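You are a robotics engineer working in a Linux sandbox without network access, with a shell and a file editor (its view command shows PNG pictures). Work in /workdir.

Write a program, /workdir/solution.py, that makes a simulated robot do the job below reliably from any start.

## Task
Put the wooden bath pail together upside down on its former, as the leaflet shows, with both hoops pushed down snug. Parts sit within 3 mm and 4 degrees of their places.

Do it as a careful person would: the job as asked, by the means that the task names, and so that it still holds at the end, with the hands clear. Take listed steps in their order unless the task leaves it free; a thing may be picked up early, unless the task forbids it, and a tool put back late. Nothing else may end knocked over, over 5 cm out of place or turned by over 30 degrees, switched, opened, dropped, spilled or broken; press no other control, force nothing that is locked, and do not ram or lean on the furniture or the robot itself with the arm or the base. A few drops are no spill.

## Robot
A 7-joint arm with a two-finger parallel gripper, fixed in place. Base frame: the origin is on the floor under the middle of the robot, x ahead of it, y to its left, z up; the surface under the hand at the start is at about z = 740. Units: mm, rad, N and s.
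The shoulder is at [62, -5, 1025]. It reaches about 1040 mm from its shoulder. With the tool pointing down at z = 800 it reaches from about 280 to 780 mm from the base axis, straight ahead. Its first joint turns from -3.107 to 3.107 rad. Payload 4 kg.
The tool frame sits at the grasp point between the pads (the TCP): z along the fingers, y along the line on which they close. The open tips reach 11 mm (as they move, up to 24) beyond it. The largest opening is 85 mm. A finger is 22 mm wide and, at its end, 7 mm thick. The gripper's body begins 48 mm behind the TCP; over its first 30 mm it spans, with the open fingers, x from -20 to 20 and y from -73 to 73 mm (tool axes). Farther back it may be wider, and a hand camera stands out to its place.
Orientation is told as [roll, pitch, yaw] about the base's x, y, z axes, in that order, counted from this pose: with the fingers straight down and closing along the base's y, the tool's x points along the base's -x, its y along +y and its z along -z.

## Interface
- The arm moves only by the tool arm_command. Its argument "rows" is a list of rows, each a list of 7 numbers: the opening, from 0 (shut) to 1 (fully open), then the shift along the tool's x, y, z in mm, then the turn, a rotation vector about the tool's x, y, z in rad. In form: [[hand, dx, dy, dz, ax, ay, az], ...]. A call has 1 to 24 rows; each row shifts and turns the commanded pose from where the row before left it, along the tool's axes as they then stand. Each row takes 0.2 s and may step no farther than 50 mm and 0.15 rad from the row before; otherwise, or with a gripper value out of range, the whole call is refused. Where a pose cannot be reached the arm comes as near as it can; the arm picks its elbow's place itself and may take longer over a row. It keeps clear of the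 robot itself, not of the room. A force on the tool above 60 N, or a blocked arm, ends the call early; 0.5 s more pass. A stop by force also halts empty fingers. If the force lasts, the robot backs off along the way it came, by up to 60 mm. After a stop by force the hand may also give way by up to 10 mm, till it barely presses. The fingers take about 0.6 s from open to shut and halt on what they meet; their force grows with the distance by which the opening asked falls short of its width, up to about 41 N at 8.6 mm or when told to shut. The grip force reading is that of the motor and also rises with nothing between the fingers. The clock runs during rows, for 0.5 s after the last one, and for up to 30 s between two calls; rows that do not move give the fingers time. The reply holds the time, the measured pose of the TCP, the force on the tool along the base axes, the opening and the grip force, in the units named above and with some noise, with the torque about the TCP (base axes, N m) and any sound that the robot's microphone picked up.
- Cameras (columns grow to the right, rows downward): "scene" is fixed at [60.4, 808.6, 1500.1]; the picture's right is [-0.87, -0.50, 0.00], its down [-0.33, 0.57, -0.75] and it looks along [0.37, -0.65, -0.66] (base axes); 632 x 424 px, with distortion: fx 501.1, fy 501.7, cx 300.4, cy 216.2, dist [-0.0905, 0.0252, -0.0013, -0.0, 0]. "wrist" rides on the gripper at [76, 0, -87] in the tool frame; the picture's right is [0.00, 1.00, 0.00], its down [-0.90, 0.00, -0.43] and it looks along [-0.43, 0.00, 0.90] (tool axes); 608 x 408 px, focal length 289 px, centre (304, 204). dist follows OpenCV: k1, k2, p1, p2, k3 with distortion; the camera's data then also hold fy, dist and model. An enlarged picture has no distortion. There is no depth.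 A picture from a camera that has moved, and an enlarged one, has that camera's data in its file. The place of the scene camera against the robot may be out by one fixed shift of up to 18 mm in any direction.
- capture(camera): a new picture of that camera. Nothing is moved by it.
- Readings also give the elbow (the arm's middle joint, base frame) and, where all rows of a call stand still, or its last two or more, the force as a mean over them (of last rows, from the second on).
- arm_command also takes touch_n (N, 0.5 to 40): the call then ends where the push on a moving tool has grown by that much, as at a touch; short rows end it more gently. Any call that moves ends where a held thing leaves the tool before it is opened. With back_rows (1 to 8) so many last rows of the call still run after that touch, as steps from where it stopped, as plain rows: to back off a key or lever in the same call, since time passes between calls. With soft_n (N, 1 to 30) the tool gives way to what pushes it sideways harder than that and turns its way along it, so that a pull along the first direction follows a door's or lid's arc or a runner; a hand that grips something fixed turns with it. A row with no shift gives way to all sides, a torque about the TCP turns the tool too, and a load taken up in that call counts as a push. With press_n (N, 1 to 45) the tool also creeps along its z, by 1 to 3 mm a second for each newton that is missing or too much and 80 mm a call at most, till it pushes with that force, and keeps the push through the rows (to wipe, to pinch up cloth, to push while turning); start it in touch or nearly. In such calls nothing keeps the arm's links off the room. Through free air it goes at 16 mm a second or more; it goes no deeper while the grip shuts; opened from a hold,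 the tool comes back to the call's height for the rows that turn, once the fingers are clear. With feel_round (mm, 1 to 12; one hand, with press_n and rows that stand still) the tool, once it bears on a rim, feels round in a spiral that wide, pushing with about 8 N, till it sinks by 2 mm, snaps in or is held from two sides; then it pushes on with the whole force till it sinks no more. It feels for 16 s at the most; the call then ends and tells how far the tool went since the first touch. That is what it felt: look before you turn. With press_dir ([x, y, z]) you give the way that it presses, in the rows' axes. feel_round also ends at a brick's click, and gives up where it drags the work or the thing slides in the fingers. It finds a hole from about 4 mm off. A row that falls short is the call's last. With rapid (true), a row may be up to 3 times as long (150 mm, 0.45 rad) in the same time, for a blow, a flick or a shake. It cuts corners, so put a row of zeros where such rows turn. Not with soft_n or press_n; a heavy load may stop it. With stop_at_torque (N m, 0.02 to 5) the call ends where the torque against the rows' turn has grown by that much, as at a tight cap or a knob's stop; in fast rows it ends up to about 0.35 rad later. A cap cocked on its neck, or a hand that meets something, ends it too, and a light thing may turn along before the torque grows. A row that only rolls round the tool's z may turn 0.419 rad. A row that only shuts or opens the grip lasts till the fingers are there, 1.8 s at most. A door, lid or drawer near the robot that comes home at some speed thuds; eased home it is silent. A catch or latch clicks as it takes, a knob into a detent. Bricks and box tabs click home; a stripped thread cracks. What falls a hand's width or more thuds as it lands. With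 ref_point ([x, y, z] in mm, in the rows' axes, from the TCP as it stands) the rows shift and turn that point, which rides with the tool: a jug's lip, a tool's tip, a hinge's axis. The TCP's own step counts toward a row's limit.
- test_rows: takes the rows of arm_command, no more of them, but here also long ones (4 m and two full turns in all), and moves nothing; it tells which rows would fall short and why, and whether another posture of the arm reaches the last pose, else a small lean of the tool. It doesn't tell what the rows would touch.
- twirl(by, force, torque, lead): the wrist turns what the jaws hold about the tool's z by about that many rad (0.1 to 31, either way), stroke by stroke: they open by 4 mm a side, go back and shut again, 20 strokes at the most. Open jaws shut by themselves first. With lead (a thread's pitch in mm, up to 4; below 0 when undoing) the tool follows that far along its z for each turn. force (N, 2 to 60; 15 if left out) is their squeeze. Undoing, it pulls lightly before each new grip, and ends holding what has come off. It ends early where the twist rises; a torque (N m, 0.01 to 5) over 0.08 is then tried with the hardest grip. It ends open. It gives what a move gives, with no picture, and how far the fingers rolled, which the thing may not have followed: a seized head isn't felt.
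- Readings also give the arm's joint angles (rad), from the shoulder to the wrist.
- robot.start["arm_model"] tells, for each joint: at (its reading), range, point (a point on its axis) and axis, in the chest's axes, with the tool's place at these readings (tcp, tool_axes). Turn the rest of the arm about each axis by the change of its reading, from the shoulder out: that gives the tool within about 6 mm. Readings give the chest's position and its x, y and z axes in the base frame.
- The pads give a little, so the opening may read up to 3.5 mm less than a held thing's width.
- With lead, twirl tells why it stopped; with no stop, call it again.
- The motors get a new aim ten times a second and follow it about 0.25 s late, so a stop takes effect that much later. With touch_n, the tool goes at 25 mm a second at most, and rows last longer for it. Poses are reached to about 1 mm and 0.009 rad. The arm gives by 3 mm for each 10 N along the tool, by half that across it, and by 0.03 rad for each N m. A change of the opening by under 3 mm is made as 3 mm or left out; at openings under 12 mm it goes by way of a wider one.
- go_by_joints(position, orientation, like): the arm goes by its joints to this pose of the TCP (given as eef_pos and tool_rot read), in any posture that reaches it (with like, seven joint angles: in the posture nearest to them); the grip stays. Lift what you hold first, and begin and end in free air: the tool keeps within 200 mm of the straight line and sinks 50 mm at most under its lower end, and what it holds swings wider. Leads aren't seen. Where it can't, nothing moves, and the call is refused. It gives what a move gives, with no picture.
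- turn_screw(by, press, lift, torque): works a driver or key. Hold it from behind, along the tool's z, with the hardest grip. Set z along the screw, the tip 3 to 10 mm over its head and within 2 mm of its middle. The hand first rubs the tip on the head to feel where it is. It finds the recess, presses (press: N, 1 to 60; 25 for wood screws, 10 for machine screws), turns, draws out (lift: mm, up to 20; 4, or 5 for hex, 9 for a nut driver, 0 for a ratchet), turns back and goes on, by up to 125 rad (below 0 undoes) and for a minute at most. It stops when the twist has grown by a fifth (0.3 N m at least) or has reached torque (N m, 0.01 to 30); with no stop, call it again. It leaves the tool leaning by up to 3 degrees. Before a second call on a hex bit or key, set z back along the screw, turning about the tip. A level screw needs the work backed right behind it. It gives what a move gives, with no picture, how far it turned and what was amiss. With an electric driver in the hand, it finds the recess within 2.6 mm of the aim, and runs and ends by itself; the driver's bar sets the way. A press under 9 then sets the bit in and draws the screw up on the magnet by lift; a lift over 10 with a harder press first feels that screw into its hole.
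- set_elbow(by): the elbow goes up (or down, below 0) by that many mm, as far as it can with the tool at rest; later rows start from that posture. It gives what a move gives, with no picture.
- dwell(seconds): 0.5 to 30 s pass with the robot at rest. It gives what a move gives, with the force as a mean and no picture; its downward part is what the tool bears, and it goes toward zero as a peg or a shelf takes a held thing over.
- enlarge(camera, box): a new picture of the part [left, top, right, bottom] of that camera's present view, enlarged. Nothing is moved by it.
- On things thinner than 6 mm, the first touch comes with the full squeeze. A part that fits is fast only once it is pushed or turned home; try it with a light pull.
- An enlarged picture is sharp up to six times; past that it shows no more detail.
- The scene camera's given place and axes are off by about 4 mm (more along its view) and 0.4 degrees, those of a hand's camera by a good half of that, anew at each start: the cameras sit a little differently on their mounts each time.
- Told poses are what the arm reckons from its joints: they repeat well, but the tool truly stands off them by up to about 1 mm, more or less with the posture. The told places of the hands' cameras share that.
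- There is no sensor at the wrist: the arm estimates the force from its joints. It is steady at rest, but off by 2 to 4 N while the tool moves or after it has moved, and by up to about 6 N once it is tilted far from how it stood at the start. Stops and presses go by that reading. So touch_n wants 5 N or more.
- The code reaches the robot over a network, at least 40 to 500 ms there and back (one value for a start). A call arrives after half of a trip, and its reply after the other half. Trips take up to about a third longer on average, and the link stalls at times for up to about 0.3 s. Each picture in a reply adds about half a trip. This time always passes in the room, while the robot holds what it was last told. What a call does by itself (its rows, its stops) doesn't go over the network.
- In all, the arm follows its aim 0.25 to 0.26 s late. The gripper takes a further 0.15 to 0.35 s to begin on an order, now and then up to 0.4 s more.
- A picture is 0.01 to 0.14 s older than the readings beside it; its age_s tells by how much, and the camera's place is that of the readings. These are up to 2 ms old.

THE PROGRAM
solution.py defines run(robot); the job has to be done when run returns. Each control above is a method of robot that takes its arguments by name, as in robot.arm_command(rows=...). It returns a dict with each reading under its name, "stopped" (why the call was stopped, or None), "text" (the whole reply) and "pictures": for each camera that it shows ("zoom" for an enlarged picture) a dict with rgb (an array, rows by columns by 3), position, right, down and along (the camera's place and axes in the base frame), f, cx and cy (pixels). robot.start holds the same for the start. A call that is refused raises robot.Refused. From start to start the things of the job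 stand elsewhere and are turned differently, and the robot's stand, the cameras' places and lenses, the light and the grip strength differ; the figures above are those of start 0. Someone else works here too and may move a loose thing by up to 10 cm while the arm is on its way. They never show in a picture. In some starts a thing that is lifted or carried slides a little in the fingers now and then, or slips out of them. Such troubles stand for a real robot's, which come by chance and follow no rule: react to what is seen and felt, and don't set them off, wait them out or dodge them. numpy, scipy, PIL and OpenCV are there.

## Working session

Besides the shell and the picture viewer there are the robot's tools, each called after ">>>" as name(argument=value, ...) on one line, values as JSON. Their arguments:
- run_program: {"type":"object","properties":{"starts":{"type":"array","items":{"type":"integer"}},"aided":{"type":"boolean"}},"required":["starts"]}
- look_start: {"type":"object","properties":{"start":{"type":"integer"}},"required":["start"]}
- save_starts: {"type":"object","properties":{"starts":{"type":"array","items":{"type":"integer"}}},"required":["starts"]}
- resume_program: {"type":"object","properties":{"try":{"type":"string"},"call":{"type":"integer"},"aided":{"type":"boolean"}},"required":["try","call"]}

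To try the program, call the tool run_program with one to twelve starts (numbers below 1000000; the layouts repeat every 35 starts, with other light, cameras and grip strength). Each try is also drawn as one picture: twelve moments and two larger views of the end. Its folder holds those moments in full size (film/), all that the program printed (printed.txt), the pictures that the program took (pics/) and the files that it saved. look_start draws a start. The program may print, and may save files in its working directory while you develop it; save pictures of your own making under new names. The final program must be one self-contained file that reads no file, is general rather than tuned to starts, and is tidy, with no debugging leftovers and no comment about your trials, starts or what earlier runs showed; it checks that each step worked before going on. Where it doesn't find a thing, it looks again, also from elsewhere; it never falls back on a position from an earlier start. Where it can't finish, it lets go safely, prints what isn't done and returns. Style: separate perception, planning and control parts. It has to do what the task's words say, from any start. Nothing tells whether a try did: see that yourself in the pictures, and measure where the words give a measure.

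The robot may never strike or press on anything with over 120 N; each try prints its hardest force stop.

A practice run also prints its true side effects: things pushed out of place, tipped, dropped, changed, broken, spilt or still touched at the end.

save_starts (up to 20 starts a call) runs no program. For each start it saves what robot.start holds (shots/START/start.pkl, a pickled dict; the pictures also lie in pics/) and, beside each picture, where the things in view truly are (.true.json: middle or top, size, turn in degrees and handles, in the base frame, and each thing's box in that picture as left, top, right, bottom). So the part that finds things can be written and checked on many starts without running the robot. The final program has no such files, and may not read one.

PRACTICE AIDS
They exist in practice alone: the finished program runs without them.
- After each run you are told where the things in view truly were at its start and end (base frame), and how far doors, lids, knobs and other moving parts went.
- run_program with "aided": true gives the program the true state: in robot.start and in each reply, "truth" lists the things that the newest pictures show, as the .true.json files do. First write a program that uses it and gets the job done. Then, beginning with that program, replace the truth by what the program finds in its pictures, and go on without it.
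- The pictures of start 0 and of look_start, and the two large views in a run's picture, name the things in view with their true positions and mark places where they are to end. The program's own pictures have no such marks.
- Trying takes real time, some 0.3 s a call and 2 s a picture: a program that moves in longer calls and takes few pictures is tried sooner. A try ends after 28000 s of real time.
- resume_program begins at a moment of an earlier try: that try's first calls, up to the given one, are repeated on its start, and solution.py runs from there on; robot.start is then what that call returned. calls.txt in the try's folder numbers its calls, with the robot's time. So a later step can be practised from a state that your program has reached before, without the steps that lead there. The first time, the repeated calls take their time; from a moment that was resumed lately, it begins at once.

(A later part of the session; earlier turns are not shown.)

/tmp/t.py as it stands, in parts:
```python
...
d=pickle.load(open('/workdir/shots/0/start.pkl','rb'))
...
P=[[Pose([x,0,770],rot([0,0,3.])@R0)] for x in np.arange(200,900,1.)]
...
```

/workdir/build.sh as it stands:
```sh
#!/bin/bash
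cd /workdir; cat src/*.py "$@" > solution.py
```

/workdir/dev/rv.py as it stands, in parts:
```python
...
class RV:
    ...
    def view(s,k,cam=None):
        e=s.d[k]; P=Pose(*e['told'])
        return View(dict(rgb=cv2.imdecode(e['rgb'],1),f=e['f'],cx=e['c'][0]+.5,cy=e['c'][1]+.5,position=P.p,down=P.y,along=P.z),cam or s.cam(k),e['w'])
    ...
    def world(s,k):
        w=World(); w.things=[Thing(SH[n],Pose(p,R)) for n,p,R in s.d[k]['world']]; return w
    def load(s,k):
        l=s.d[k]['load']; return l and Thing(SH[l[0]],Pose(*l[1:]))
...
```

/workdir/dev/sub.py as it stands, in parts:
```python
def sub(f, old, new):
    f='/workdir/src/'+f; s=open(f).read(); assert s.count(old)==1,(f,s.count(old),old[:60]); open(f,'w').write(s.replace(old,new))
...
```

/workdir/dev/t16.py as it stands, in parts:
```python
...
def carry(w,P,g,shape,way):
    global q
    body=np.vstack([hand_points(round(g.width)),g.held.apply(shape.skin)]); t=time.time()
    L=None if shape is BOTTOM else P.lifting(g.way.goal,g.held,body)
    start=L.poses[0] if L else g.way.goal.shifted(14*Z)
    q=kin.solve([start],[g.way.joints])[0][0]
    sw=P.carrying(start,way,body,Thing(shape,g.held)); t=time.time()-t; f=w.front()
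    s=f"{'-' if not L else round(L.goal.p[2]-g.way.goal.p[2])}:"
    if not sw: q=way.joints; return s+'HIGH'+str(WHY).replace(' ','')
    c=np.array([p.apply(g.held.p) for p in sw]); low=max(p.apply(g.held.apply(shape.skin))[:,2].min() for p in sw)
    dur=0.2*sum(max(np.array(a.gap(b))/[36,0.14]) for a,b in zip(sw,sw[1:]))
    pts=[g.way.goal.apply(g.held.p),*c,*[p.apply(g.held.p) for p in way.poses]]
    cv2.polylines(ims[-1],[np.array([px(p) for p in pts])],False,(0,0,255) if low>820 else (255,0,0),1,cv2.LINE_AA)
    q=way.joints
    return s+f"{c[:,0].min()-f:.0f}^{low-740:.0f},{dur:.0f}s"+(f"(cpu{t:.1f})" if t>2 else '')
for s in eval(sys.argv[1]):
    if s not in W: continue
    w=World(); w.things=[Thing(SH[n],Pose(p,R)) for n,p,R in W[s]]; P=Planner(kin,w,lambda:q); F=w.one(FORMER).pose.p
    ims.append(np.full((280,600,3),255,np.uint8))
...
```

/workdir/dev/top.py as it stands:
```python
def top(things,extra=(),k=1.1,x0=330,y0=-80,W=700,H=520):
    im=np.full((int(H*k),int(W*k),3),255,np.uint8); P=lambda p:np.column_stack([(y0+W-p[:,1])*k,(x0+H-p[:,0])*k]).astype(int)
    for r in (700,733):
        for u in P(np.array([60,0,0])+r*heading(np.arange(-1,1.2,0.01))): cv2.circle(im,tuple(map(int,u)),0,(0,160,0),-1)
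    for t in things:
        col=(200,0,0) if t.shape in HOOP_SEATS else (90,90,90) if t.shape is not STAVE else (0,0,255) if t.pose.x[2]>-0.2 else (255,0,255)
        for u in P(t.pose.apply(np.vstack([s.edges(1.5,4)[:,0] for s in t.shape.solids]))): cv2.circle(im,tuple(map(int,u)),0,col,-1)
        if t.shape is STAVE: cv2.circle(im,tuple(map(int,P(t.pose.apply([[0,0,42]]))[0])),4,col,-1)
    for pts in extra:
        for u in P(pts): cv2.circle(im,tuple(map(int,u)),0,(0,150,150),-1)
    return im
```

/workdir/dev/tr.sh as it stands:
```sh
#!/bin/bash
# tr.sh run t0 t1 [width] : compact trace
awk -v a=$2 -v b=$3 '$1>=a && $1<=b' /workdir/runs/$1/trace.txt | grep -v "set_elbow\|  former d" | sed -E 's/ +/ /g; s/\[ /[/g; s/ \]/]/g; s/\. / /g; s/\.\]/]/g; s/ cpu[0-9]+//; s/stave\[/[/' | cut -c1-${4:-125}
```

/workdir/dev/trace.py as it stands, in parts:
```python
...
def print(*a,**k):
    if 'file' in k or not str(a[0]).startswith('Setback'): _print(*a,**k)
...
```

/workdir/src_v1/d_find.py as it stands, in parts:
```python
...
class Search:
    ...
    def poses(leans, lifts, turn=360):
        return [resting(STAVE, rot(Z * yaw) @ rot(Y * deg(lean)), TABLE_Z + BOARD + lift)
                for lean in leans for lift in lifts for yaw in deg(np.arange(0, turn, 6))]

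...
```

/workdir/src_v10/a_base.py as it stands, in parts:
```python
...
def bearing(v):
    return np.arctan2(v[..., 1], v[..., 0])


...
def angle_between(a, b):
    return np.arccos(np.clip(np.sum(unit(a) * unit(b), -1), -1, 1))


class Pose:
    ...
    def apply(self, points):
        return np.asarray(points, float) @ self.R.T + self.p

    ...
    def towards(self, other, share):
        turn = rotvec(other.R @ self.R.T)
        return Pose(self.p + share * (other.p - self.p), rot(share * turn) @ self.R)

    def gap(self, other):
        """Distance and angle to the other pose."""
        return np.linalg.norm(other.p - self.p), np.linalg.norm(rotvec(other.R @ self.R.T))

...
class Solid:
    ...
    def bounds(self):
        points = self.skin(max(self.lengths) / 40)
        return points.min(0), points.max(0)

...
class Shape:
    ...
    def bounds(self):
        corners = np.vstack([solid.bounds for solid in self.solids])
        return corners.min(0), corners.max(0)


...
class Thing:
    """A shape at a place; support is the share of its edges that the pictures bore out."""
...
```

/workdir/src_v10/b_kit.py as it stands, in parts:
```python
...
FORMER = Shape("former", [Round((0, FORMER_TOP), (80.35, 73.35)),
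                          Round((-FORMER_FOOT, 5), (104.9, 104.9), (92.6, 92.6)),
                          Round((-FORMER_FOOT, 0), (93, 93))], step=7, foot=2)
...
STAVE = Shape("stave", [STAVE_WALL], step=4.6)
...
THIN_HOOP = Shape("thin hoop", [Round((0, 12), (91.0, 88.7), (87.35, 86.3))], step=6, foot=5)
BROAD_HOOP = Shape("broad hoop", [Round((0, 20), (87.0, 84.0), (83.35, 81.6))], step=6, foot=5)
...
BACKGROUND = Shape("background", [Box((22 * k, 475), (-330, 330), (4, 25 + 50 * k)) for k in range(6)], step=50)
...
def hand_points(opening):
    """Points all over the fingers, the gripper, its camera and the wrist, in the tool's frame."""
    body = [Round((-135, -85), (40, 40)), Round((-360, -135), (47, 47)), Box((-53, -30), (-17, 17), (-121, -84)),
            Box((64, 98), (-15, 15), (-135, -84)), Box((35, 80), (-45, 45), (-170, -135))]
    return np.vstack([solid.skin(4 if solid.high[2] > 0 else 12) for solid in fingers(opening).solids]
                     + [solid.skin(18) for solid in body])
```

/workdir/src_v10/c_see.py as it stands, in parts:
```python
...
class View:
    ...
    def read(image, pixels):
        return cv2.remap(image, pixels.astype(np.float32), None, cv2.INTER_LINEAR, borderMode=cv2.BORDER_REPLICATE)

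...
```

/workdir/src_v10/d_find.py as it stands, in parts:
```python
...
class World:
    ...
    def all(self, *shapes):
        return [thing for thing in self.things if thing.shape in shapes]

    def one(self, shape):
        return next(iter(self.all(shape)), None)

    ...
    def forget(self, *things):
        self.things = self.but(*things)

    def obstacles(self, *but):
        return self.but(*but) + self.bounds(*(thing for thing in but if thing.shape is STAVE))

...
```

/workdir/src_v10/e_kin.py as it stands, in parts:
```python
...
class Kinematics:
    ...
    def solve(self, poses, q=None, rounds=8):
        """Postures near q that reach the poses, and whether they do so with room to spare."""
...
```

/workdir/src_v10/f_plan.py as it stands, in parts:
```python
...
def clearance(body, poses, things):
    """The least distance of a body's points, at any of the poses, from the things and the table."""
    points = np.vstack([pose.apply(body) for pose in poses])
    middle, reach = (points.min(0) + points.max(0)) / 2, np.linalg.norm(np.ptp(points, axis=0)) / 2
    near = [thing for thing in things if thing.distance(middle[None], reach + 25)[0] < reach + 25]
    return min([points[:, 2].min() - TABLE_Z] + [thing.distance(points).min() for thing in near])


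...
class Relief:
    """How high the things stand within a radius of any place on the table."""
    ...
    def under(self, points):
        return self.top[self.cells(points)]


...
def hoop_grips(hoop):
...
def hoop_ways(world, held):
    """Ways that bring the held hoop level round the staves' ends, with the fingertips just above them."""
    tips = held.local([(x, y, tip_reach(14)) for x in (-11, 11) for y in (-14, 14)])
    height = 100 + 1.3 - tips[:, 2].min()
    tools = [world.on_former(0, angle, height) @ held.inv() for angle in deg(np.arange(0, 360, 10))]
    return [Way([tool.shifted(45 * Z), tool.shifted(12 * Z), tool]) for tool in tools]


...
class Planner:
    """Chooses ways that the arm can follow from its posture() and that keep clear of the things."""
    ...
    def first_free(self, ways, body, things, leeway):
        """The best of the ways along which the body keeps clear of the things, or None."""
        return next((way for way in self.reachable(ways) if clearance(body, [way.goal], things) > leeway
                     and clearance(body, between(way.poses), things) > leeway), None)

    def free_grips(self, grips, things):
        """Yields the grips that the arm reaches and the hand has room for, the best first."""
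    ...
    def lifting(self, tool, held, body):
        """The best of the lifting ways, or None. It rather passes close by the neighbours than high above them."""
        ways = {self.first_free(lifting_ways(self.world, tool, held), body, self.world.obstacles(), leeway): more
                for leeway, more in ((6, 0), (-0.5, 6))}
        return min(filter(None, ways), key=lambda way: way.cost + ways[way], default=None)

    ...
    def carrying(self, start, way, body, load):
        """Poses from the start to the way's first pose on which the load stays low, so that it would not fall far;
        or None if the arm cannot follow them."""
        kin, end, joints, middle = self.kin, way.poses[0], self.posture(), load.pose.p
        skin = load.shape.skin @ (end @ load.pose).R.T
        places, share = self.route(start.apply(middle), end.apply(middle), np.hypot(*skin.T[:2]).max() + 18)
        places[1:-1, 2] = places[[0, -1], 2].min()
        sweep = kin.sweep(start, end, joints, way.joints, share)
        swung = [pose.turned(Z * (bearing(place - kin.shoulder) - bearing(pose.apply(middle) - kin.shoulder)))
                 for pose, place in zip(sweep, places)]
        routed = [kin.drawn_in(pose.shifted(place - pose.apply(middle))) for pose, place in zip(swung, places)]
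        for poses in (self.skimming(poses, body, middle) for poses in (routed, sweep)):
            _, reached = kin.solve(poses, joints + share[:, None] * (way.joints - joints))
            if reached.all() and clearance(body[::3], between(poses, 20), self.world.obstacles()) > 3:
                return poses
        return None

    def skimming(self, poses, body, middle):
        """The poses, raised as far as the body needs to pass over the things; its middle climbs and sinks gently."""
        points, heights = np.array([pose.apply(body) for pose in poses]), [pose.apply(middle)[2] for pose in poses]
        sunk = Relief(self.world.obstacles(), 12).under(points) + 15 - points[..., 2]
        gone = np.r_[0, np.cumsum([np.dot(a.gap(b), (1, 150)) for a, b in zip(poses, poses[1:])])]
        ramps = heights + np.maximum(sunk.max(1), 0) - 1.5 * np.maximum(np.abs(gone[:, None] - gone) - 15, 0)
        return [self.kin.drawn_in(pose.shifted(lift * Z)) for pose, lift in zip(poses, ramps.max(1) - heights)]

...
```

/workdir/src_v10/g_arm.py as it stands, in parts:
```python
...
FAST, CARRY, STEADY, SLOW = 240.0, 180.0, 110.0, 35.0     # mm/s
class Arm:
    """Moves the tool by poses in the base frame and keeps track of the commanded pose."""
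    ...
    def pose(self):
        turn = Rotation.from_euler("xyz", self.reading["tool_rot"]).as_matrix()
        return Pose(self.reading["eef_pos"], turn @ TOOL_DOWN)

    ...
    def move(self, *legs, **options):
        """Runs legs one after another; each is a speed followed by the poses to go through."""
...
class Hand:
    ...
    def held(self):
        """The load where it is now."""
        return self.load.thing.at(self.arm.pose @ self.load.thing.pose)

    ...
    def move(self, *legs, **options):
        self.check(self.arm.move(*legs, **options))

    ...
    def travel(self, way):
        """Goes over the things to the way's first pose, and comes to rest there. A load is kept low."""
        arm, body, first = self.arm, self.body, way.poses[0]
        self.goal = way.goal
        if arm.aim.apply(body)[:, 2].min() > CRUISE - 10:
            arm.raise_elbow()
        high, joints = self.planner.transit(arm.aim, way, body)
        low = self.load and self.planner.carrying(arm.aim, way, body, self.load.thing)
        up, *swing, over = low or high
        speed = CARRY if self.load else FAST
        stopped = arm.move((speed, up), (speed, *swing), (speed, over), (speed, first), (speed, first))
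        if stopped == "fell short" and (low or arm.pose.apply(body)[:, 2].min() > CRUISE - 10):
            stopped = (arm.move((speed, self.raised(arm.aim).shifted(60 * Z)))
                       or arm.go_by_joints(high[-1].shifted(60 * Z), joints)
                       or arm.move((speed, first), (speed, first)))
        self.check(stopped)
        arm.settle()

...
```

```bash
cd /workdir && cat > dev/t17.py <<'EOF'
exec(open('/workdir/dev/rv.py').read())
run,k=sys.argv[1],int(sys.argv[2])   # k: the confirm picture over the hoop
r=RV(run); w=r.world(k); q=r.d[k]['q']; P=Planner(kin,w,lambda:q)
sh=BROAD_HOOP if len(sys.argv)<4 else THIN_HOOP
h=w.one(sh); G=list(islice(P.free_grips(hoop_grips(h),w.obstacles(h)),60)); tool=r.view(k).tool
g=min(G,key=lambda g:np.dot(g.way.poses[0].gap(tool),(1,100))); print(g.way.poses[0].gap(tool)); w.forget(h)
body=np.vstack([hand_points(4),g.held.apply(sh.skin)])
L=P.lifting(g.way.goal,g.held,body); start=L.poses[0]; q=kin.solve([start],[q])[0][0]
way=P.first_free(hoop_ways(w,g.held),hand_points(14),w.obstacles(*w.all(STAVE)),0.3)
sw=P.carrying(start,way,body,Thing(sh,g.held)); print(sw is None)
F=w.one(FORMER).pose.p
for p in sw[::2]:
    c=p@g.held; s=c.apply(sh.skin)
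    print(c.p.round(), 'r',round(np.hypot(*(c.p-F)[:2])),'low',s[:,2].min().round(),'tilt',np.degrees(angle_between(c.z,Z)).round(1),'clear',round(clearance(sh.skin,[c],w.all(STAVE,FORMER)),1),'yaw',np.degrees(bearing(p.x)).round())
EOF
python3 dev/t17.py 041_start1036 129; dev/tr.sh 041_start1035 880 925 200
```

```text
(np.float64(0.36826558673743615), np.float64(0.003092273300272991))
False
[ 704. -306.  777.] r 277 low 777.0 tilt 0.2 clear 37.0 yaw -120.0
[ 700. -305.  777.] r 275 low 777.0 tilt 0.2 clear 37.0 yaw -120.0
[ 697. -304.  777.] r 273 low 777.0 tilt 0.1 clear 37.2 yaw -118.0
[ 694. -303.  778.] r 271 low 777.0 tilt 0.2 clear 37.2 yaw -116.0
[ 691. -302.  778.] r 270 low 777.0 tilt 0.4 clear 37.3 yaw -114.0
[ 688. -301.  778.] r 268 low 777.0 tilt 0.5 clear 37.3 yaw -112.0
[ 686. -299.  778.] r 266 low 777.0 tilt 0.7 clear 37.3 yaw -110.0
[ 684. -297.  778.] r 263 low 777.0 tilt 0.8 clear 37.2 yaw -107.0
[ 682. -295.  779.] r 261 low 777.0 tilt 0.9 clear 37.2 yaw -105.0
[ 680. -293.  779.] r 258 low 777.0 tilt 1.0 clear 37.2 yaw -103.0
[ 678. -290.  779.] r 255 low 777.0 tilt 1.1 clear 37.1 yaw -100.0
[ 677. -286.  779.] r 251 low 777.0 tilt 1.2 clear 25.0 yaw -97.0
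[ 675. -282.  779.] r 247 low 777.0 tilt 1.2 clear 25.0 yaw -94.0
[ 673. -277.  779.] r 242 low 777.0 tilt 1.2 clear 25.0 yaw -91.0
[ 672. -272.  779.] r 236 low 778.0 tilt 1.1 clear 25.0 yaw -88.0
[ 670. -266.  797.] r 230 low 795.0 tilt 1.0 clear 25.0 yaw -84.0
[ 669. -259.  815.] r 222 low 814.0 tilt 0.9 clear 25.0 yaw -79.0
[ 667. -251.  836.] r 214 low 835.0 tilt 0.6 clear 25.0 yaw -75.0
[ 665. -242.  859.] r 205 low 859.0 tilt 0.2 clear 25.0 yaw -70.0
[ 663. -232.  873.] r 195 low 873.0 tilt 0.1 clear 25.0 yaw -68.0
[ 661. -221.  873.] r 184 low 873.0 tilt 0.1 clear 22.1 yaw -67.0
[ 659. -209.  873.] r 172 low 873.0 tilt 0.1 clear 15.5 yaw -66.0
[ 656. -196.  873.] r 158 low 873.0 tilt 0.1 clear 15.4 yaw -65.0
[ 654. -181.  873.] r 144 low 873.0 tilt 0.1 clear 15.4 yaw -64.0
[ 651. -166.  873.] r 128 low 873.0 tilt 0.1 clear 15.0 yaw -62.0
[ 647. -149.  873.] r 110 low 873.0 tilt 0.1 clear 15.1 yaw -61.0
[ 644. -130.  874.] r 91 low 874.0 tilt 0.1 clear 15.4 yaw -59.0
[ 639. -110.  874.] r 71 low 874.0 tilt 0.0 clear 15.3 yaw -57.0
[635. -89. 874.] r 49 low 874.0 tilt 0.0 clear 15.1 yaw -55.0
[630. -66. 874.] r 25 low 874.0 tilt 0.0 clear 15.1 yaw -53.0
[625. -41. 903.] r 0 low 903.0 tilt 0.0 clear 25.0 yaw -50.0
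886 put broad hoop[695.4 -250 746.5] t0.3 s0.76
891 confirm broad hoop[695.4 -249.5 746.4] t0.2 s0.76 d [0 0.5 -0.1]
891 take open22 w3.5 cost0.0 z [-2 8 -100] at [-21.5 80.2 26.9]
893 STOP 432 arm_command stopped in row 5: the force on the tool changed by as much as was aske [674.9, -170.3, 785.7] [0.0, -0.6, 1.5] 22.6
895 STOP 433 arm_command stopped in row 3: the force on the tool changed by as much as was aske [675.8, -170.9, 785.5] [-0.1, 0.2, 1.3] 22.6
897 ease None [1.9 -1.7 12.5] F [-0.1 0.2 1.3]
897 SETBACK something is in the way
897 == recover call 433 pic 126
899 == check_boards call 434 pic 126
899 == overview call 434 pic 126
914 put hoop board[632.2 -265.4 746] t0.0 s0.57
914 put rack[628.8 360 746] t0.0 s0.43
914 == take_round call 442 pic 130
914 == locate call 442 pic 130
```

```bash
cd /workdir && dev/tr.sh 041_start1035 914 975 200; python3 dev/rv.py 041_start1035 "[125,130]" 2 750
```

```text
914 put hoop board[632.2 -265.4 746] t0.0 s0.57
914 put rack[628.8 360 746] t0.0 s0.43
914 == take_round call 442 pic 130
914 == locate call 442 pic 130
928 put broad hoop[683.3 -277.8 746.2] t0.3 s0.71
940 put broad hoop[683.5 -277.6 746.2] t0.3 s0.77
940 == check_boards call 454 pic 136
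940 == overview call 454 pic 136
956 put hoop board[632.2 -265.4 746] t0.0 s0.57
956 put rack[628.8 360 746] t0.0 s0.43
956 == take_round call 462 pic 140
956 == locate call 462 pic 140
970 put broad hoop[683.2 -277.7 746.4] t0.2 s0.73
975 confirm broad hoop[683.5 -277.8 746.3] t0.3 s0.73 d [0.3 -0.2 -0]
975 take open22 w3.5 cost0.2 z [-6 -7 -100] at [-58.7 -58.7 26.9]
```

View /workdir/v/a.png

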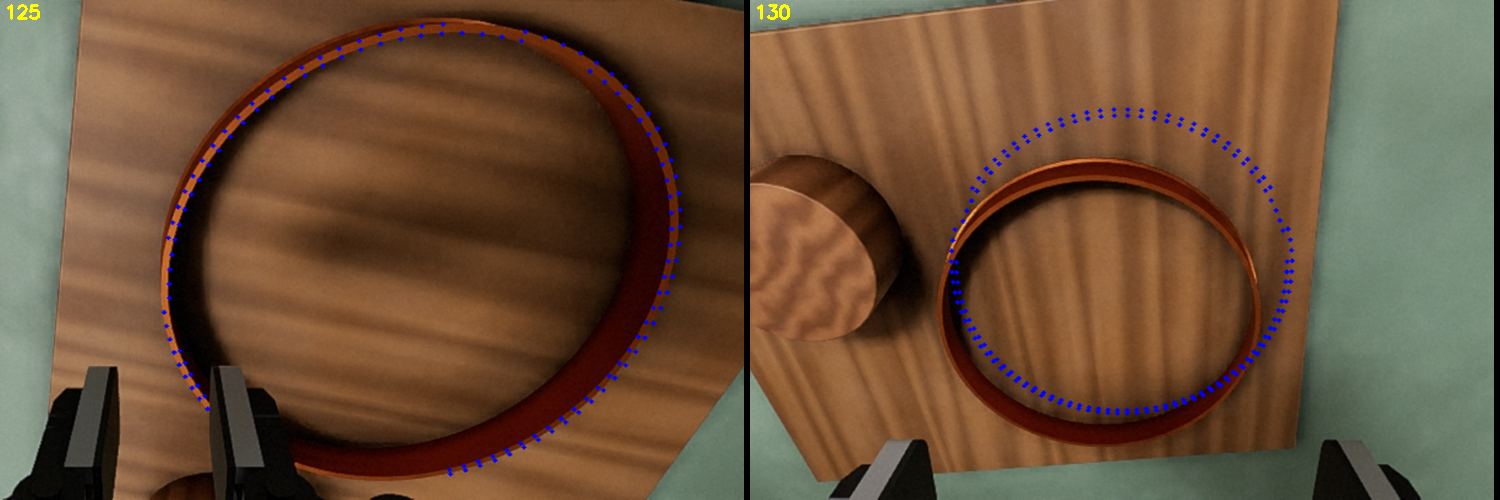

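```bash
cd /workdir && python3 - <<'EOF'
exec(open('/workdir/dev/sub.py').read())
sub('f_plan.py','''        for poses in (self.skimming(poses, body, middle) for poses in (routed, sweep)):
''','''        gap = 16 if load.shape is STAVE else 40     # the wide parts may sag or turn in the fingers
        for poses in (self.skimming(poses, body, middle, gap) for poses in (routed, sweep)):
''')
sub('f_plan.py','''    def skimming(self, poses, body, middle):
        """The poses, raised as far as the body needs to pass over the things; its middle climbs and sinks gently."""''','''    def skimming(self, poses, body, middle, gap):
        """The poses, raised till the body passes the things with this gap. Its middle climbs early and sinks late,
        as the arm cuts corners."""''')
sub('f_plan.py','''Relief(self.world.obstacles(), 12).under(points) + 15 - points[..., 2]''','''Relief(self.world.obstacles(), gap - 4).under(points) + gap - points[..., 2]''')
sub('f_plan.py','''1.5 * np.maximum(np.abs(gone[:, None] - gone) - 15, 0)''','''1.3 * np.maximum(np.abs(gone[:, None] - gone) - 25, 0)''')
EOF
./build.sh dev/trace.py; python3 dev/t17.py 041_start1036 129; cat dev/ds.py | head -20
```

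```text
(np.float64(0.36826558673743615), np.float64(0.003092273300272991))
False
[ 704. -306.  802.] r 277 low 802.0 tilt 0.2 clear 62.0 yaw -120.0
[ 700. -305.  802.] r 275 low 802.0 tilt 0.2 clear 62.2 yaw -120.0
[ 697. -304.  803.] r 273 low 802.0 tilt 0.1 clear 62.4 yaw -118.0
[ 694. -303.  805.] r 271 low 805.0 tilt 0.2 clear 65.0 yaw -116.0
[ 691. -302.  817.] r 270 low 817.0 tilt 0.4 clear 76.8 yaw -114.0
[ 688. -301.  817.] r 268 low 817.0 tilt 0.5 clear 76.7 yaw -112.0
[ 686. -299.  824.] r 266 low 823.0 tilt 0.7 clear 83.2 yaw -110.0
[ 684. -297.  824.] r 263 low 823.0 tilt 0.8 clear 83.1 yaw -107.0
[ 682. -295.  825.] r 261 low 823.0 tilt 0.9 clear 83.4 yaw -105.0
[ 680. -293.  825.] r 258 low 823.0 tilt 1.0 clear 83.3 yaw -103.0
[ 678. -290.  825.] r 255 low 824.0 tilt 1.1 clear 83.6 yaw -100.0
[ 677. -286.  828.] r 251 low 826.0 tilt 1.2 clear 86.2 yaw -97.0
[ 675. -282.  834.] r 247 low 832.0 tilt 1.2 clear 92.4 yaw -94.0
[ 673. -277.  847.] r 242 low 846.0 tilt 1.2 clear 105.6 yaw -91.0
[ 672. -272.  861.] r 236 low 860.0 tilt 1.1 clear 119.7 yaw -88.0
[ 670. -266.  876.] r 230 low 875.0 tilt 1.0 clear 134.8 yaw -84.0
[ 669. -259.  893.] r 222 low 891.0 tilt 0.9 clear 25.0 yaw -79.0
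[ 667. -251.  898.] r 214 low 897.0 tilt 0.6 clear 25.0 yaw -75.0
[ 665. -242.  898.] r 205 low 898.0 tilt 0.2 clear 25.0 yaw -70.0
[ 663. -232.  898.] r 195 low 898.0 tilt 0.1 clear 25.0 yaw -68.0
[ 661. -221.  898.] r 184 low 898.0 tilt 0.1 clear 25.0 yaw -67.0
[ 659. -209.  898.] r 172 low 898.0 tilt 0.1 clear 25.0 yaw -66.0
[ 656. -196.  898.] r 158 low 898.0 tilt 0.1 clear 25.0 yaw -65.0
[ 654. -181.  898.] r 144 low 898.0 tilt 0.1 clear 25.0 yaw -64.0
[ 651. -166.  899.] r 128 low 899.0 tilt 0.1 clear 25.0 yaw -62.0
[ 647. -149.  899.] r 110 low 899.0 tilt 0.1 clear 25.0 yaw -61.0
[ 644. -130.  899.] r 91 low 899.0 tilt 0.1 clear 25.0 yaw -59.0
[ 639. -110.  899.] r 71 low 899.0 tilt 0.0 clear 25.0 yaw -57.0
[635. -89. 899.] r 49 low 899.0 tilt 0.0 clear 25.0 yaw -55.0
[630. -66. 899.] r 25 low 899.0 tilt 0.0 clear 25.0 yaw -53.0
[625. -41. 903.] r 0 low 903.0 tilt 0.0 clear 25.0 yaw -50.0
import sys,glob,pickle,time; sys.path.insert(0,'/workdir/dev')
from show import *
exec(''.join(open(f).read() for f in sorted(glob.glob('/workdir/src/*.py'))))
np.set_printoptions(suppress=True,linewidth=170,precision=2)
def raw(start,name='d1.pkl'):
    d=pickle.load(open(sorted(glob.glob(f'/workdir/runs/*_start{start}/{name}'))[-1],'rb'))
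    for v in d['views']: v['pic']['rgb']=cv2.imdecode(v['pic']['rgb'],1)
    return d
STARTS=[3,5,9,25,10,18,20,21,26,27,29,33,15,19]
class DS:
    def __init__(s,start,name='d1.pkl'):
        d=raw(start,name); s.truth=d['truth']; v0=d['views'][0]
        s.cam=Camera(dict(v0['pic'],f=289.4,cx=304,cy=204),Pose(v0['p'],v0['R'])); s.cam.told=Pose(*d['told'])
        s.views=[]
        for v in d['views']:
            w=View(v['pic'],s.cam,v['w']); w.tag=v['tag']; s.views.append(w)
    def V(s,*tags): return [v for v in s.views if v.tag in tags]
    def T(s,n): return [t for t in s.truth if n in t['name']]
    def C(s,n): return np.array(s.T(n)[0]['centre'],float)
def draw(view,things,k=2,others=(),crop=True,pad=30):
```

```bash
cd /workdir && python3 - <<'EOF'
s=open('dev/t16.py').read()
s=s.replace("""    q=way.joints
    return s+f"{c[:,0]""","""    q=way.joints
    A=Arm.__new__(Arm); A.aim=start; A.send=lambda rows,**k:rows
    rows=[start]+A.move((CARRY,sw[0]),(CARRY,*sw[1:-1]),(CARRY,sw[-1]),(CARRY,way.poses[0]),(CARRY,way.poses[0]))
    real=[start]
    for a,b in zip(rows,rows[1:]):
        for u in (0.25,0.5,0.75,1): real.append(real[-1].towards(a.towards(b,u),1-np.exp(-0.05/0.22)))
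    ob=[x for x in w.obstacles() if x.shape is not BACKGROUND]
    cl=[clearance(body,[p],ob) for p in real[::2]]; m=int(np.argmin(cl))
    return s+f"{cl[0]:.0f}/{cl[m]:.0f}@{m*100//len(cl)}^{low-740:.0f}"
    return s+f"{c[:,0]""")
open('dev/t18.py','w').write(s)
EOF
nohup python3 dev/t18.py "range(0,35)" > /tmp/t18.txt 2>&1 &
sleep 240; cat /tmp/t18.txt
```

```text
0 F470/132 B-:14/14@0^158 39:11/11@0^52 39:11/11@0^52 39:16/16@0^52 39:15/15@0^52 39:21/19@33^50 39:25/15@77^52 39:25/16@41^52 39:25/15@51^52 39:25/21@98^45 E39:13/13@0^57 39:25/20@97^45 H14:14/14@0^163 H39:25/25@0^163
1 F509/169 B-:13/13@0^158 39:25/20@24^45 39:25/20@98^45 39:25/19@66^45 39:25/20@98^45 39:25/20@98^45 39:25/20@96^45 39:25/15@59^52 -:2/2@0^52 39:14/14@0^52 E14:14/14@0^51 E14:10/10@0^57 39:25/16@80^52 H14:14/14@0^163 H14:14/14@0^189
2 F468/87 B-:13/13@0^158 39:22/19@57^45 39:22/20@98^45 39:25/20@98^45 39:25/20@98^45 39:25/20@98^45 39:25/16@60^52 39:25/16@54^52 39:25/15@54^52 39:25/21@98^45 E14:10/10@1^59 39:25/21@98^45 H39:25/25@0^177 H-:14/14@0^272
3 F552/162 B-:13/13@0^158 39:25/20@97^46 39:25/20@98^46 39:25/19@66^47 39:25/20@98^46 39:25/20@98^46 39:22/20@96^47 39:25/15@59^52 39:19/15@62^52 E14:10/10@1^59 39:25/20@98^45 drag[-16. -58.] E39:14/14@0^62 39:25/20@98^45 H14:14/14@0^163 H14:14/14@0^163
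4 F615/178 B-:14/14@0^158 39:25/20@48^46 39:25/20@98^45 39:25/19@66^45 39:25/20@98^46 39:25/20@98^45 39:25/20@96^45 39:11/11@0^52 39:25/13@68^52 39:9/9@0^52 E14:11/11@0^52 E14:9/9@0^57 39:25/16@77^52 H14:14/14@0^163 H14:14/14@0^163
5 F566/175 B-:14/14@0^152 39:25/17@16^48 39:25/14@14^56 39:25/15@19^56 39:25/16@31^56 39:24/20@98^45 39:25/17@51^54 39:16/15@64^52 E14:14/14@0^57 39:17/16@65^52 E14:12/12@0^57 39:25/16@65^52 E39:15/15@0^51 E14:14/14@0^57 39:25/15@77^52 H39:14/14@0^163 H14:14/14@0^163
6 F624/143 B-:13/13@0^158 39:25/20@51^45 39:22/20@98^45 39:25/19@66^45 39:25/20@98^45 39:25/20@98^45 39:25/19@51^52 39:25/15@55^52 39:9/9@0^52 39:9/9@0^52 E14:8/8@2^57 39:25/16@81^52 H14:14/14@0^163 H14:14/14@0^163
7 F542/150 B-:12/12@0^158 39:25/20@97^45 39:25/20@98^45 39:25/19@66^45 39:25/20@98^45 39:25/20@98^45 39:25/19@75^52 39:25/15@51^52 39:25/14@62^52 39:25/20@98^45 E39:15/15@0^58 39:25/20@98^45 H14:14/14@0^163 H14:14/14@0^163
8 F534/147 B-:14/14@0^158 39:24/19@53^45 39:23/20@98^45 39:25/19@66^45 39:25/20@98^46 39:25/20@98^46 39:25/16@71^52 39:25/15@51^52 39:12/12@0^52 39:12/12@0^52 E39:12/12@0^60 39:25/20@98^45 H14:14/14@0^163 H14:14/14@0^163
9 F460/143 B-:14/14@0^158 39:20/20@53^45 39:20/20@2^45 39:22/20@98^45 39:25/20@98^45 39:22/18@13^45 39:25/15@77^52 39:25/15@75^52 E14:6/6@0^58 39:21/15@88^52 E14:12/12@0^57 39:25/20@98^45 E14:13/13@0^57 39:25/20@95^45 H55:25/25@0^183 H14:14/14@0^163
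10 F606/175 B-:13/13@0^158 39:25/20@62^45 39:25/18@36^45 39:25/17@45^45 39:25/19@58^45 39:25/16@71^45 39:25/16@63^45 39:25/16@64^45 39:25/16@64^52 E14:10/10@0^59 E14:16/16@86^57 39:25/17@62^52 E14:10/10@0^54 E14:14/14@0^57 39:25/16@74^51 H14:14/14@0^163 H14:14/14@0^163
11 F626/190 B-:14/14@0^158 39:25/19@58^45 39:25/20@98^45 39:25/19@69^45 39:25/20@98^45 39:25/20@98^45 39:25/20@96^45 39:25/18@62^45 39:25/17@62^52 39:18/15@67^52 E14:14/14@0^59 39:25/15@77^52 H14:14/14@0^163 H14:14/14@0^163
12 F598/179 B-:14/14@0^158 39:25/20@97^45 39:25/20@98^44 39:25/19@66^45 39:25/20@98^45 39:25/20@98^45 39:25/20@96^45 39:25/15@62^52 39:25/15@68^52 39:25/15@72^52 39:9/9@0^52 H14:14/14@0^163 H14:14/14@0^163
14 F517/188 B-:14/14@0^158 39:9/9@0^52 39:9/9@0^52 39:14/14@0^52 39:12/12@0^52 39:21/20@98^45 39:19/18@60^52 39:25/15@70^52 39:25/15@70^52 39:25/15@74^52 39:25/15@70^52 H14:14/14@0^163 H14:14/14@0^163
16 F670/196 B-:14/14@0^158 39:25/14@22^52 39:25/10@79^124 39:25/14@78^124 39:25/20@88^45 39:25/20@98^45 39:25/20@96^45 39:25/15@60^52 39:10/10@0^52 39:11/11@0^52 E14:11/11@0^52 E14:14/14@0^57 39:25/15@64^52 H25:12/12@0^163 H14:14/14@0^163
17 F570/199 B-:14/14@0^158 39:21/19@60^45 39:21/20@98^45 39:21/20@98^45 39:21/20@98^45 39:21/20@98^45 39:21/20@96^45 39:21/16@51^52 39:21/16@61^52 39:21/16@61^52 E14:14/14@0^57 39:25/16@77^52 H14:14/14@0^163 H14:14/14@0^163
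18 F524/83 B-:13/13@0^158 39:25/20@51^45 39:25/20@98^45 39:25/20@98^45 39:25/20@98^44 39:25/20@98^44 39:25/15@65^52 39:25/15@63^52 39:25/15@60^52 39:25/21@97^45 E14:10/10@0^55 E14:14/14@0^57 39:25/21@97^45 H39:25/25@0^174 H-:14/14@0^270
19 F670/191 B-:14/14@0^158 39:22/16@18^52 39:21/10@77^124 39:25/13@80^124 39:25/20@88^45 39:25/20@98^45 39:9/9@0^52 39:10/10@0^52 39:25/16@48^52 39:9/9@0^52 drag[  0. -90.] E39:13/13@0^57 39:25/16@60^52 H14:14/14@0^163 H14:14/14@0^163
20 F613/157 B-:14/14@0^158 39:25/19@53^45 39:25/20@98^45 39:25/19@68^45 39:25/20@98^45 39:25/20@98^45 39:21/20@96^45 39:25/15@55^52 25:6/6@0^52 E80:23/19@80^80 39:25/20@91^45 E39:15/15@0^57 39:25/20@91^45 H14:14/14@0^163 H14:14/14@0^163
21 F623/197 B-:14/14@0^158 39:11/11@0^52 39:13/13@0^52 39:13/13@0^52 39:16/16@0^52 39:18/18@0^51 39:18/18@0^52 39:22/15@74^52 39:21/15@72^52 E14:14/14@0^57 39:23/16@81^52 E55:20/16@31^60 E14:17/16@85^57 39:16/15@68^52 H14:14/14@0^163 H14:14/14@0^163
23 F555/174 B-:13/13@0^158 39:18/18@0^52 39:18/18@0^52 39:22/19@66^45 39:22/20@98^45 39:25/20@98^45 39:25/19@71^52 39:25/15@59^52 39:25/15@74^52 39:25/15@70^52 E14:14/14@0^51 E14:12/12@0^57 39:25/15@82^52 H14:14/14@0^163 H14:14/14@0^163
24 F531/167 B-:14/14@0^158 39:12/12@0^52 39:12/12@0^52 39:13/13@0^52 39:13/13@0^52 39:15/15@0^52 39:15/15@0^52 39:16/14@51^52 39:16/15@70^52 39:9/9@0^52 E14:14/14@0^51 E14:14/14@0^57 39:23/15@82^52 H14:14/14@0^163 H14:14/14@0^163
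25 F573/187 B-:14/14@0^158 39:16/16@0^52 39:16/16@0^52 39:17/17@0^52 39:17/17@0^52 39:19/19@2^45 39:19/19@6^44 39:20/15@70^52 39:20/15@70^52 39:25/16@81^52 E14:14/14@0^51 E14:14/14@0^57 39:25/15@82^52 H14:14/14@0^163 H14:14/14@0^163
26 F617/190 B-:14/14@0^158 39:25/19@54^45 39:25/20@98^45 39:25/19@68^45 39:25/20@98^45 39:25/20@98^45 E14:7/5@5^117 39:25/20@97^45 E14:9/9@0^53 E14:10/10@0^70 39:25/16@72^52 -:-1/-4@12^121 39:14/14@0^52 39:25/15@72^52 H14:14/14@0^163 H14:14/14@0^163
```

```bash
cd /workdir && sleep 60; tail -8 /tmp/t18.txt; grep -n "class World" -A100 src/*.py | cut -d- -f3- | cut -c1-130 | sed -n 1,125p
```

```text
25 F573/187 B-:14/14@0^158 39:16/16@0^52 39:16/16@0^52 39:17/17@0^52 39:17/17@0^52 39:19/19@2^45 39:19/19@6^44 39:20/15@70^52 39:20/15@70^52 39:25/16@81^52 E14:14/14@0^51 E14:14/14@0^57 39:25/15@82^52 H14:14/14@0^163 H14:14/14@0^163
26 F617/190 B-:14/14@0^158 39:25/19@54^45 39:25/20@98^45 39:25/19@68^45 39:25/20@98^45 39:25/20@98^45 E14:7/5@5^117 39:25/20@97^45 E14:9/9@0^53 E14:10/10@0^70 39:25/16@72^52 -:-1/-4@12^121 39:14/14@0^52 39:25/15@72^52 H14:14/14@0^163 H14:14/14@0^163
29 F570/203 B-:13/13@0^158 39:25/19@60^46 39:25/14@12^54 39:25/15@17^54 39:25/16@27^53 39:17/17@2^52 39:18/17@20^54 E14:11/11@0^59 E14:14/11@25^103 39:25/16@52^52 E39:14/14@0^56 E14:13/9@9^123 39:25/16@73^52 E25:7/7@0^51 E14:12/9@7^119 39:25/16@73^52 drag[35.  0.] E14:14/14@0^51 E14:14/14@0^57 39:25/16@73^52 H14:14/14@0^163 H14:14/14@0^163
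30 F669/191 B-:14/14@0^158 39:25/15@29^52 39:25/10@80^124 39:25/15@82^124 39:25/20@94^45 39:25/20@98^45 39:25/20@96^45 39:25/20@96^45 39:15/15@64^52 39:14/14@0^52 E39:15/15@0^57 39:25/21@98^45 H14:14/14@0^163 H14:5/5@5^163
31 F618/131 B-:13/13@0^158 39:25/19@62^45 39:25/20@98^45 39:25/19@64^45 39:25/20@98^45 39:25/20@98^45 39:25/16@75^52 39:25/14@75^52 39:25/14@75^52 39:22/20@58^45 E14:14/14@0^57 39:25/20@97^45 H39:25/25@0^172 H14:14/14@0^163
32 F551/163 B-:13/13@0^158 39:25/19@51^45 39:25/20@98^45 39:25/19@64^45 39:25/20@98^45 39:25/20@98^45 39:25/20@96^45 39:25/15@59^52 39:25/15@74^52 39:25/20@67^45 E25:14/14@0^57 39:25/20@98^45 H14:14/14@0^163 H14:14/14@0^163
33 F480/154 B-:14/14@0^158 39:9/9@0^52 39:10/10@0^52 39:10/10@0^52 39:11/11@0^52 39:11/11@0^52 39:12/12@0^52 39:14/14@0^52 E14:12/12@0^53 E14:13/13@0^57 39:14/14@0^52 E14:14/14@0^57 39:11/11@0^52 E25:15/15@0^51 E14:11/11@0^57 39:21/20@98^45 H14:14/14@0^163 H55:25/25@0^183
34 F487/164 B-:14/14@0^158 39:23/20@97^45 39:23/20@98^45 39:23/19@66^45 39:23/20@98^45 39:23/20@98^45 39:23/17@69^52 39:23/15@74^52 39:23/14@75^52 39:23/20@98^45 E14:14/14@0^51 E14:14/14@0^58 39:25/20@98^45 H14:14/14@0^163 H14:14/14@0^163
src/d_find.py:328:class World:
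    """Where everything is believed to be."""

    def __init__(self):
        self.things = []
        self.phase = -np.pi / 2     # the bearing of the first stave's place from the former's middle

    def all(self, *shapes):
        return [thing for thing in self.things if thing.shape in shapes]

    def one(self, shape):
        return next(iter(self.all(shape)), None)

    def but(self, *things):
        return [thing for thing in self.things if thing not in things]

    def put(self, thing, instead=None):
        """Notes the thing, in place of what was known of it."""
        self.things = self.but(instead if thing.shape is STAVE else self.one(thing.shape)) + [thing]
        return thing

    def forget(self, *things):
        self.things = self.but(*things)

    def obstacles(self, *but):
        return self.but(*but) + self.bounds(*(thing for thing in but if thing.shape is STAVE))

    def bounds(self, *staves):
        """What hems in the room for the job, which reaches at least as far back as these staves."""
        back = max((stave.pose.apply(STAVE.skin)[:, 0].max() for stave in staves), default=0)
        return [COLUMN] + [Zone(BACKGROUND, former.pose.shifted(X * max(ROOM_BEHIND, back - former.pose.p[0])))
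                           for former in self.all(FORMER)]

    def front(self):
        """The x at which the boards begin; the table's edge is just short of it."""
        return min(board.pose.apply(board.shape.skin)[:, 0].min() for board in self.all(RACK, TRAY))

    def off_centre(self, thing):
        return (thing.pose.p - self.one(FORMER).pose.p) * [1, 1, 0]

    def radius(self, thing):
        return np.linalg.norm(self.off_centre(thing))

    def height(self, thing):
        return thing.pose.p[2] - self.one(FORMER).pose.p[2]

    def on_former(self, radius, angle, height):
        return Pose(self.one(FORMER).pose.p + radius * heading(angle) + height * Z, rot(Z * angle))

    def shift_former(self, shift):
        """Notes that the former, with all that is on it, stands elsewhere."""
        for thing in [thing for thing in self.things if self.radius(thing) < 90]:
            thing.pose = thing.pose.shifted(shift)

    def hooped(self):
        """Whether there is a hoop on the pail, in any way."""
        return any(self.radius(hoop) < 60 and self.height(hoop) > 0 for hoop in self.all(*HOOP_SEATS))

    def round_staves(self, hoop):
        """Whether the hoop's lower edge has gone past the staves' ends all round."""
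        return self.radius(hoop) < 8 and self.height(hoop) + PAIL_RADIUS * angle_between(hoop.pose.z, Z) < 95

    def in_groove(self):
        """The staves that stand properly in the groove, with their bearings counted in places from the first."""
        places = {}
        for stave in self.all(STAVE):
            angle = bearing(self.off_centre(stave))
            off = self.on_former(STAVE_RADIUS, angle, 50).inv() @ stave.pose
            if abs(off.p[0]) < 3 and abs(off.p[2]) < 1.8 and off.z[2] > np.cos(deg(3)) and off.x[0] > np.cos(deg(6)):
                places[stave] = (angle - self.phase) / PITCH
        return places

    def align(self):
        """Turns the places to where the staves in the groove stand."""
        places = np.array(list(self.in_groove().values()))
        self.phase += np.angle(np.exp(2j * np.pi * places).sum()) / STAVES

    def seated(self):
        """The staves that stand at their places, by the numbers of those."""
        return {round(place) % STAVES: stave for stave, place in self.in_groove().items()
                if abs(place - round(place)) < 0.1}

    def loose(self):
        seated = self.seated().values()
        return [stave for stave in self.all(STAVE) if stave not in seated]

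    def next_place(self):
        """The place of the next stave; in a gap it lies midway between the neighbours."""
        seated = self.seated()
        number = min(set(range(STAVES)) - set(seated))
        beside = [seated.get((number + side) % STAVES) for side in (-1, 1)]
        if all(beside):
            return self.on_former(STAVE_RADIUS, bearing(sum(unit(self.off_centre(stave)) for stave in beside)), 50)
        return self.on_former(STAVE_RADIUS, self.phase + number * PITCH, 50)
```

```bash
cd /workdir && python3 - <<'EOF'
exec(open('/workdir/dev/sub.py').read())
sub('f_plan.py','''        sunk = Relief(self.world.obstacles(), gap - 4).under(points) + gap - points[..., 2]
''','''        margins = (self.world.things, gap), (self.world.bounds(), 16)
        sunk = np.max([Relief(things, gap - 4).under(points) + gap for things, gap in margins], 0) - points[..., 2]
''')
sub('g_arm.py','''arm.move((speed, up), (speed, *swing), (speed, over), (speed, first), (speed, first))''','''arm.move((speed, up), (speed, up), (speed, *swing), (speed, over), (speed, first), (speed, first))''')
EOF
awk 'length>120' src/*.py; python3 dev/t18.py "[2,18,26,9,30]"
```

```text
2 F468/87 B-:13/13@0^158 39:22/19@57^45 39:22/20@98^45 39:25/20@98^45 39:25/20@98^45 39:25/20@98^45 39:25/16@60^52 39:25/16@54^52 39:25/15@54^52 39:25/21@98^45 E14:10/10@1^59 39:25/21@98^45 H39:25/25@0^163 H-:14/14@0^198
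18 F524/83 B-:13/13@0^158 39:25/20@51^45 39:25/20@98^45 39:25/20@98^45 39:25/20@98^44 39:25/20@98^44 39:25/15@65^52 39:25/15@63^52 39:25/15@60^52 39:25/21@97^45 E14:10/10@0^55 E14:14/14@0^57 39:25/21@97^45 H39:25/25@0^163 H-:14/14@0^194
26 F617/190 B-:14/14@0^158 39:25/19@54^45 39:25/20@98^45 39:25/19@68^45 39:25/20@98^45 39:25/20@98^45 E14:7/5@5^117 39:25/20@97^45 E14:9/9@0^53 E14:10/10@0^70 39:25/16@72^52 -:-1/-4@12^121 39:14/14@0^52 39:25/15@72^52 H14:14/14@0^163 H14:14/14@0^163
9 F460/143 B-:14/14@0^158 39:20/20@53^45 39:20/20@2^45 39:22/20@98^45 39:25/20@98^45 39:22/18@13^45 39:25/15@77^52 39:25/15@75^52 E14:6/6@0^58 39:21/15@88^52 E14:12/12@0^57 39:25/20@98^45 E14:13/13@0^57 39:25/20@95^45 H55:25/25@0^163 H14:14/14@0^163
30 F669/191 B-:14/14@0^158 39:25/15@29^52 39:25/10@80^124 39:25/15@82^124 39:25/20@94^45 39:25/20@98^45 39:25/20@96^45 39:25/20@96^45 39:15/15@64^52 39:14/14@0^52 E39:15/15@0^57 39:25/21@98^45 H14:14/14@0^163 H14:5/5@5^163
```

```bash
cd /workdir && sed -e 's/    return s+f"{cl\[0\]/    if cl[m]<0: print([(x.shape.name,x.pose.p.round(),round(clearance(body,[real[::2][m]],[x]),1),round(clearance(body,[g.way.goal],[x]),1),round(clearance(body,[start],[x]),1)) for x in ob if clearance(body,[real[::2][m]],[x])<8],(start@g.held).p,(sw[0]@g.held).p,(real[::2][m]@g.held).p,g.way.goal.z)\n&/' dev/t18.py > /tmp/t19.py; python3 /tmp/t19.py "[26]"
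```

```text
[('stave', array([503., 497., 793.]), np.float64(-4.5), np.float64(0.2), np.float64(-0.9))] [524.19 467.18 808.91] [516.63 460.46 910.82] [521.22 464.54 848.97] [-0.14 -0.01 -0.99]
26 F617/190 B-:14/14@0^158 39:25/19@54^45 39:25/20@98^45 39:25/19@68^45 39:25/20@98^45 39:25/20@98^45 E14:7/5@5^117 39:25/20@97^45 E14:9/9@0^53 E14:10/10@0^70 39:25/16@72^52 -:-1/-4@12^121 39:14/14@0^52 39:25/15@72^52 H14:14/14@0^163 H14:14/14@0^163
```

```bash
cd /workdir && cp -r src src_v11 && ./build.sh dev/trace.py && python3 -c "import ast;ast.parse(open('solution.py').read())"
```

```text
(no output)
```

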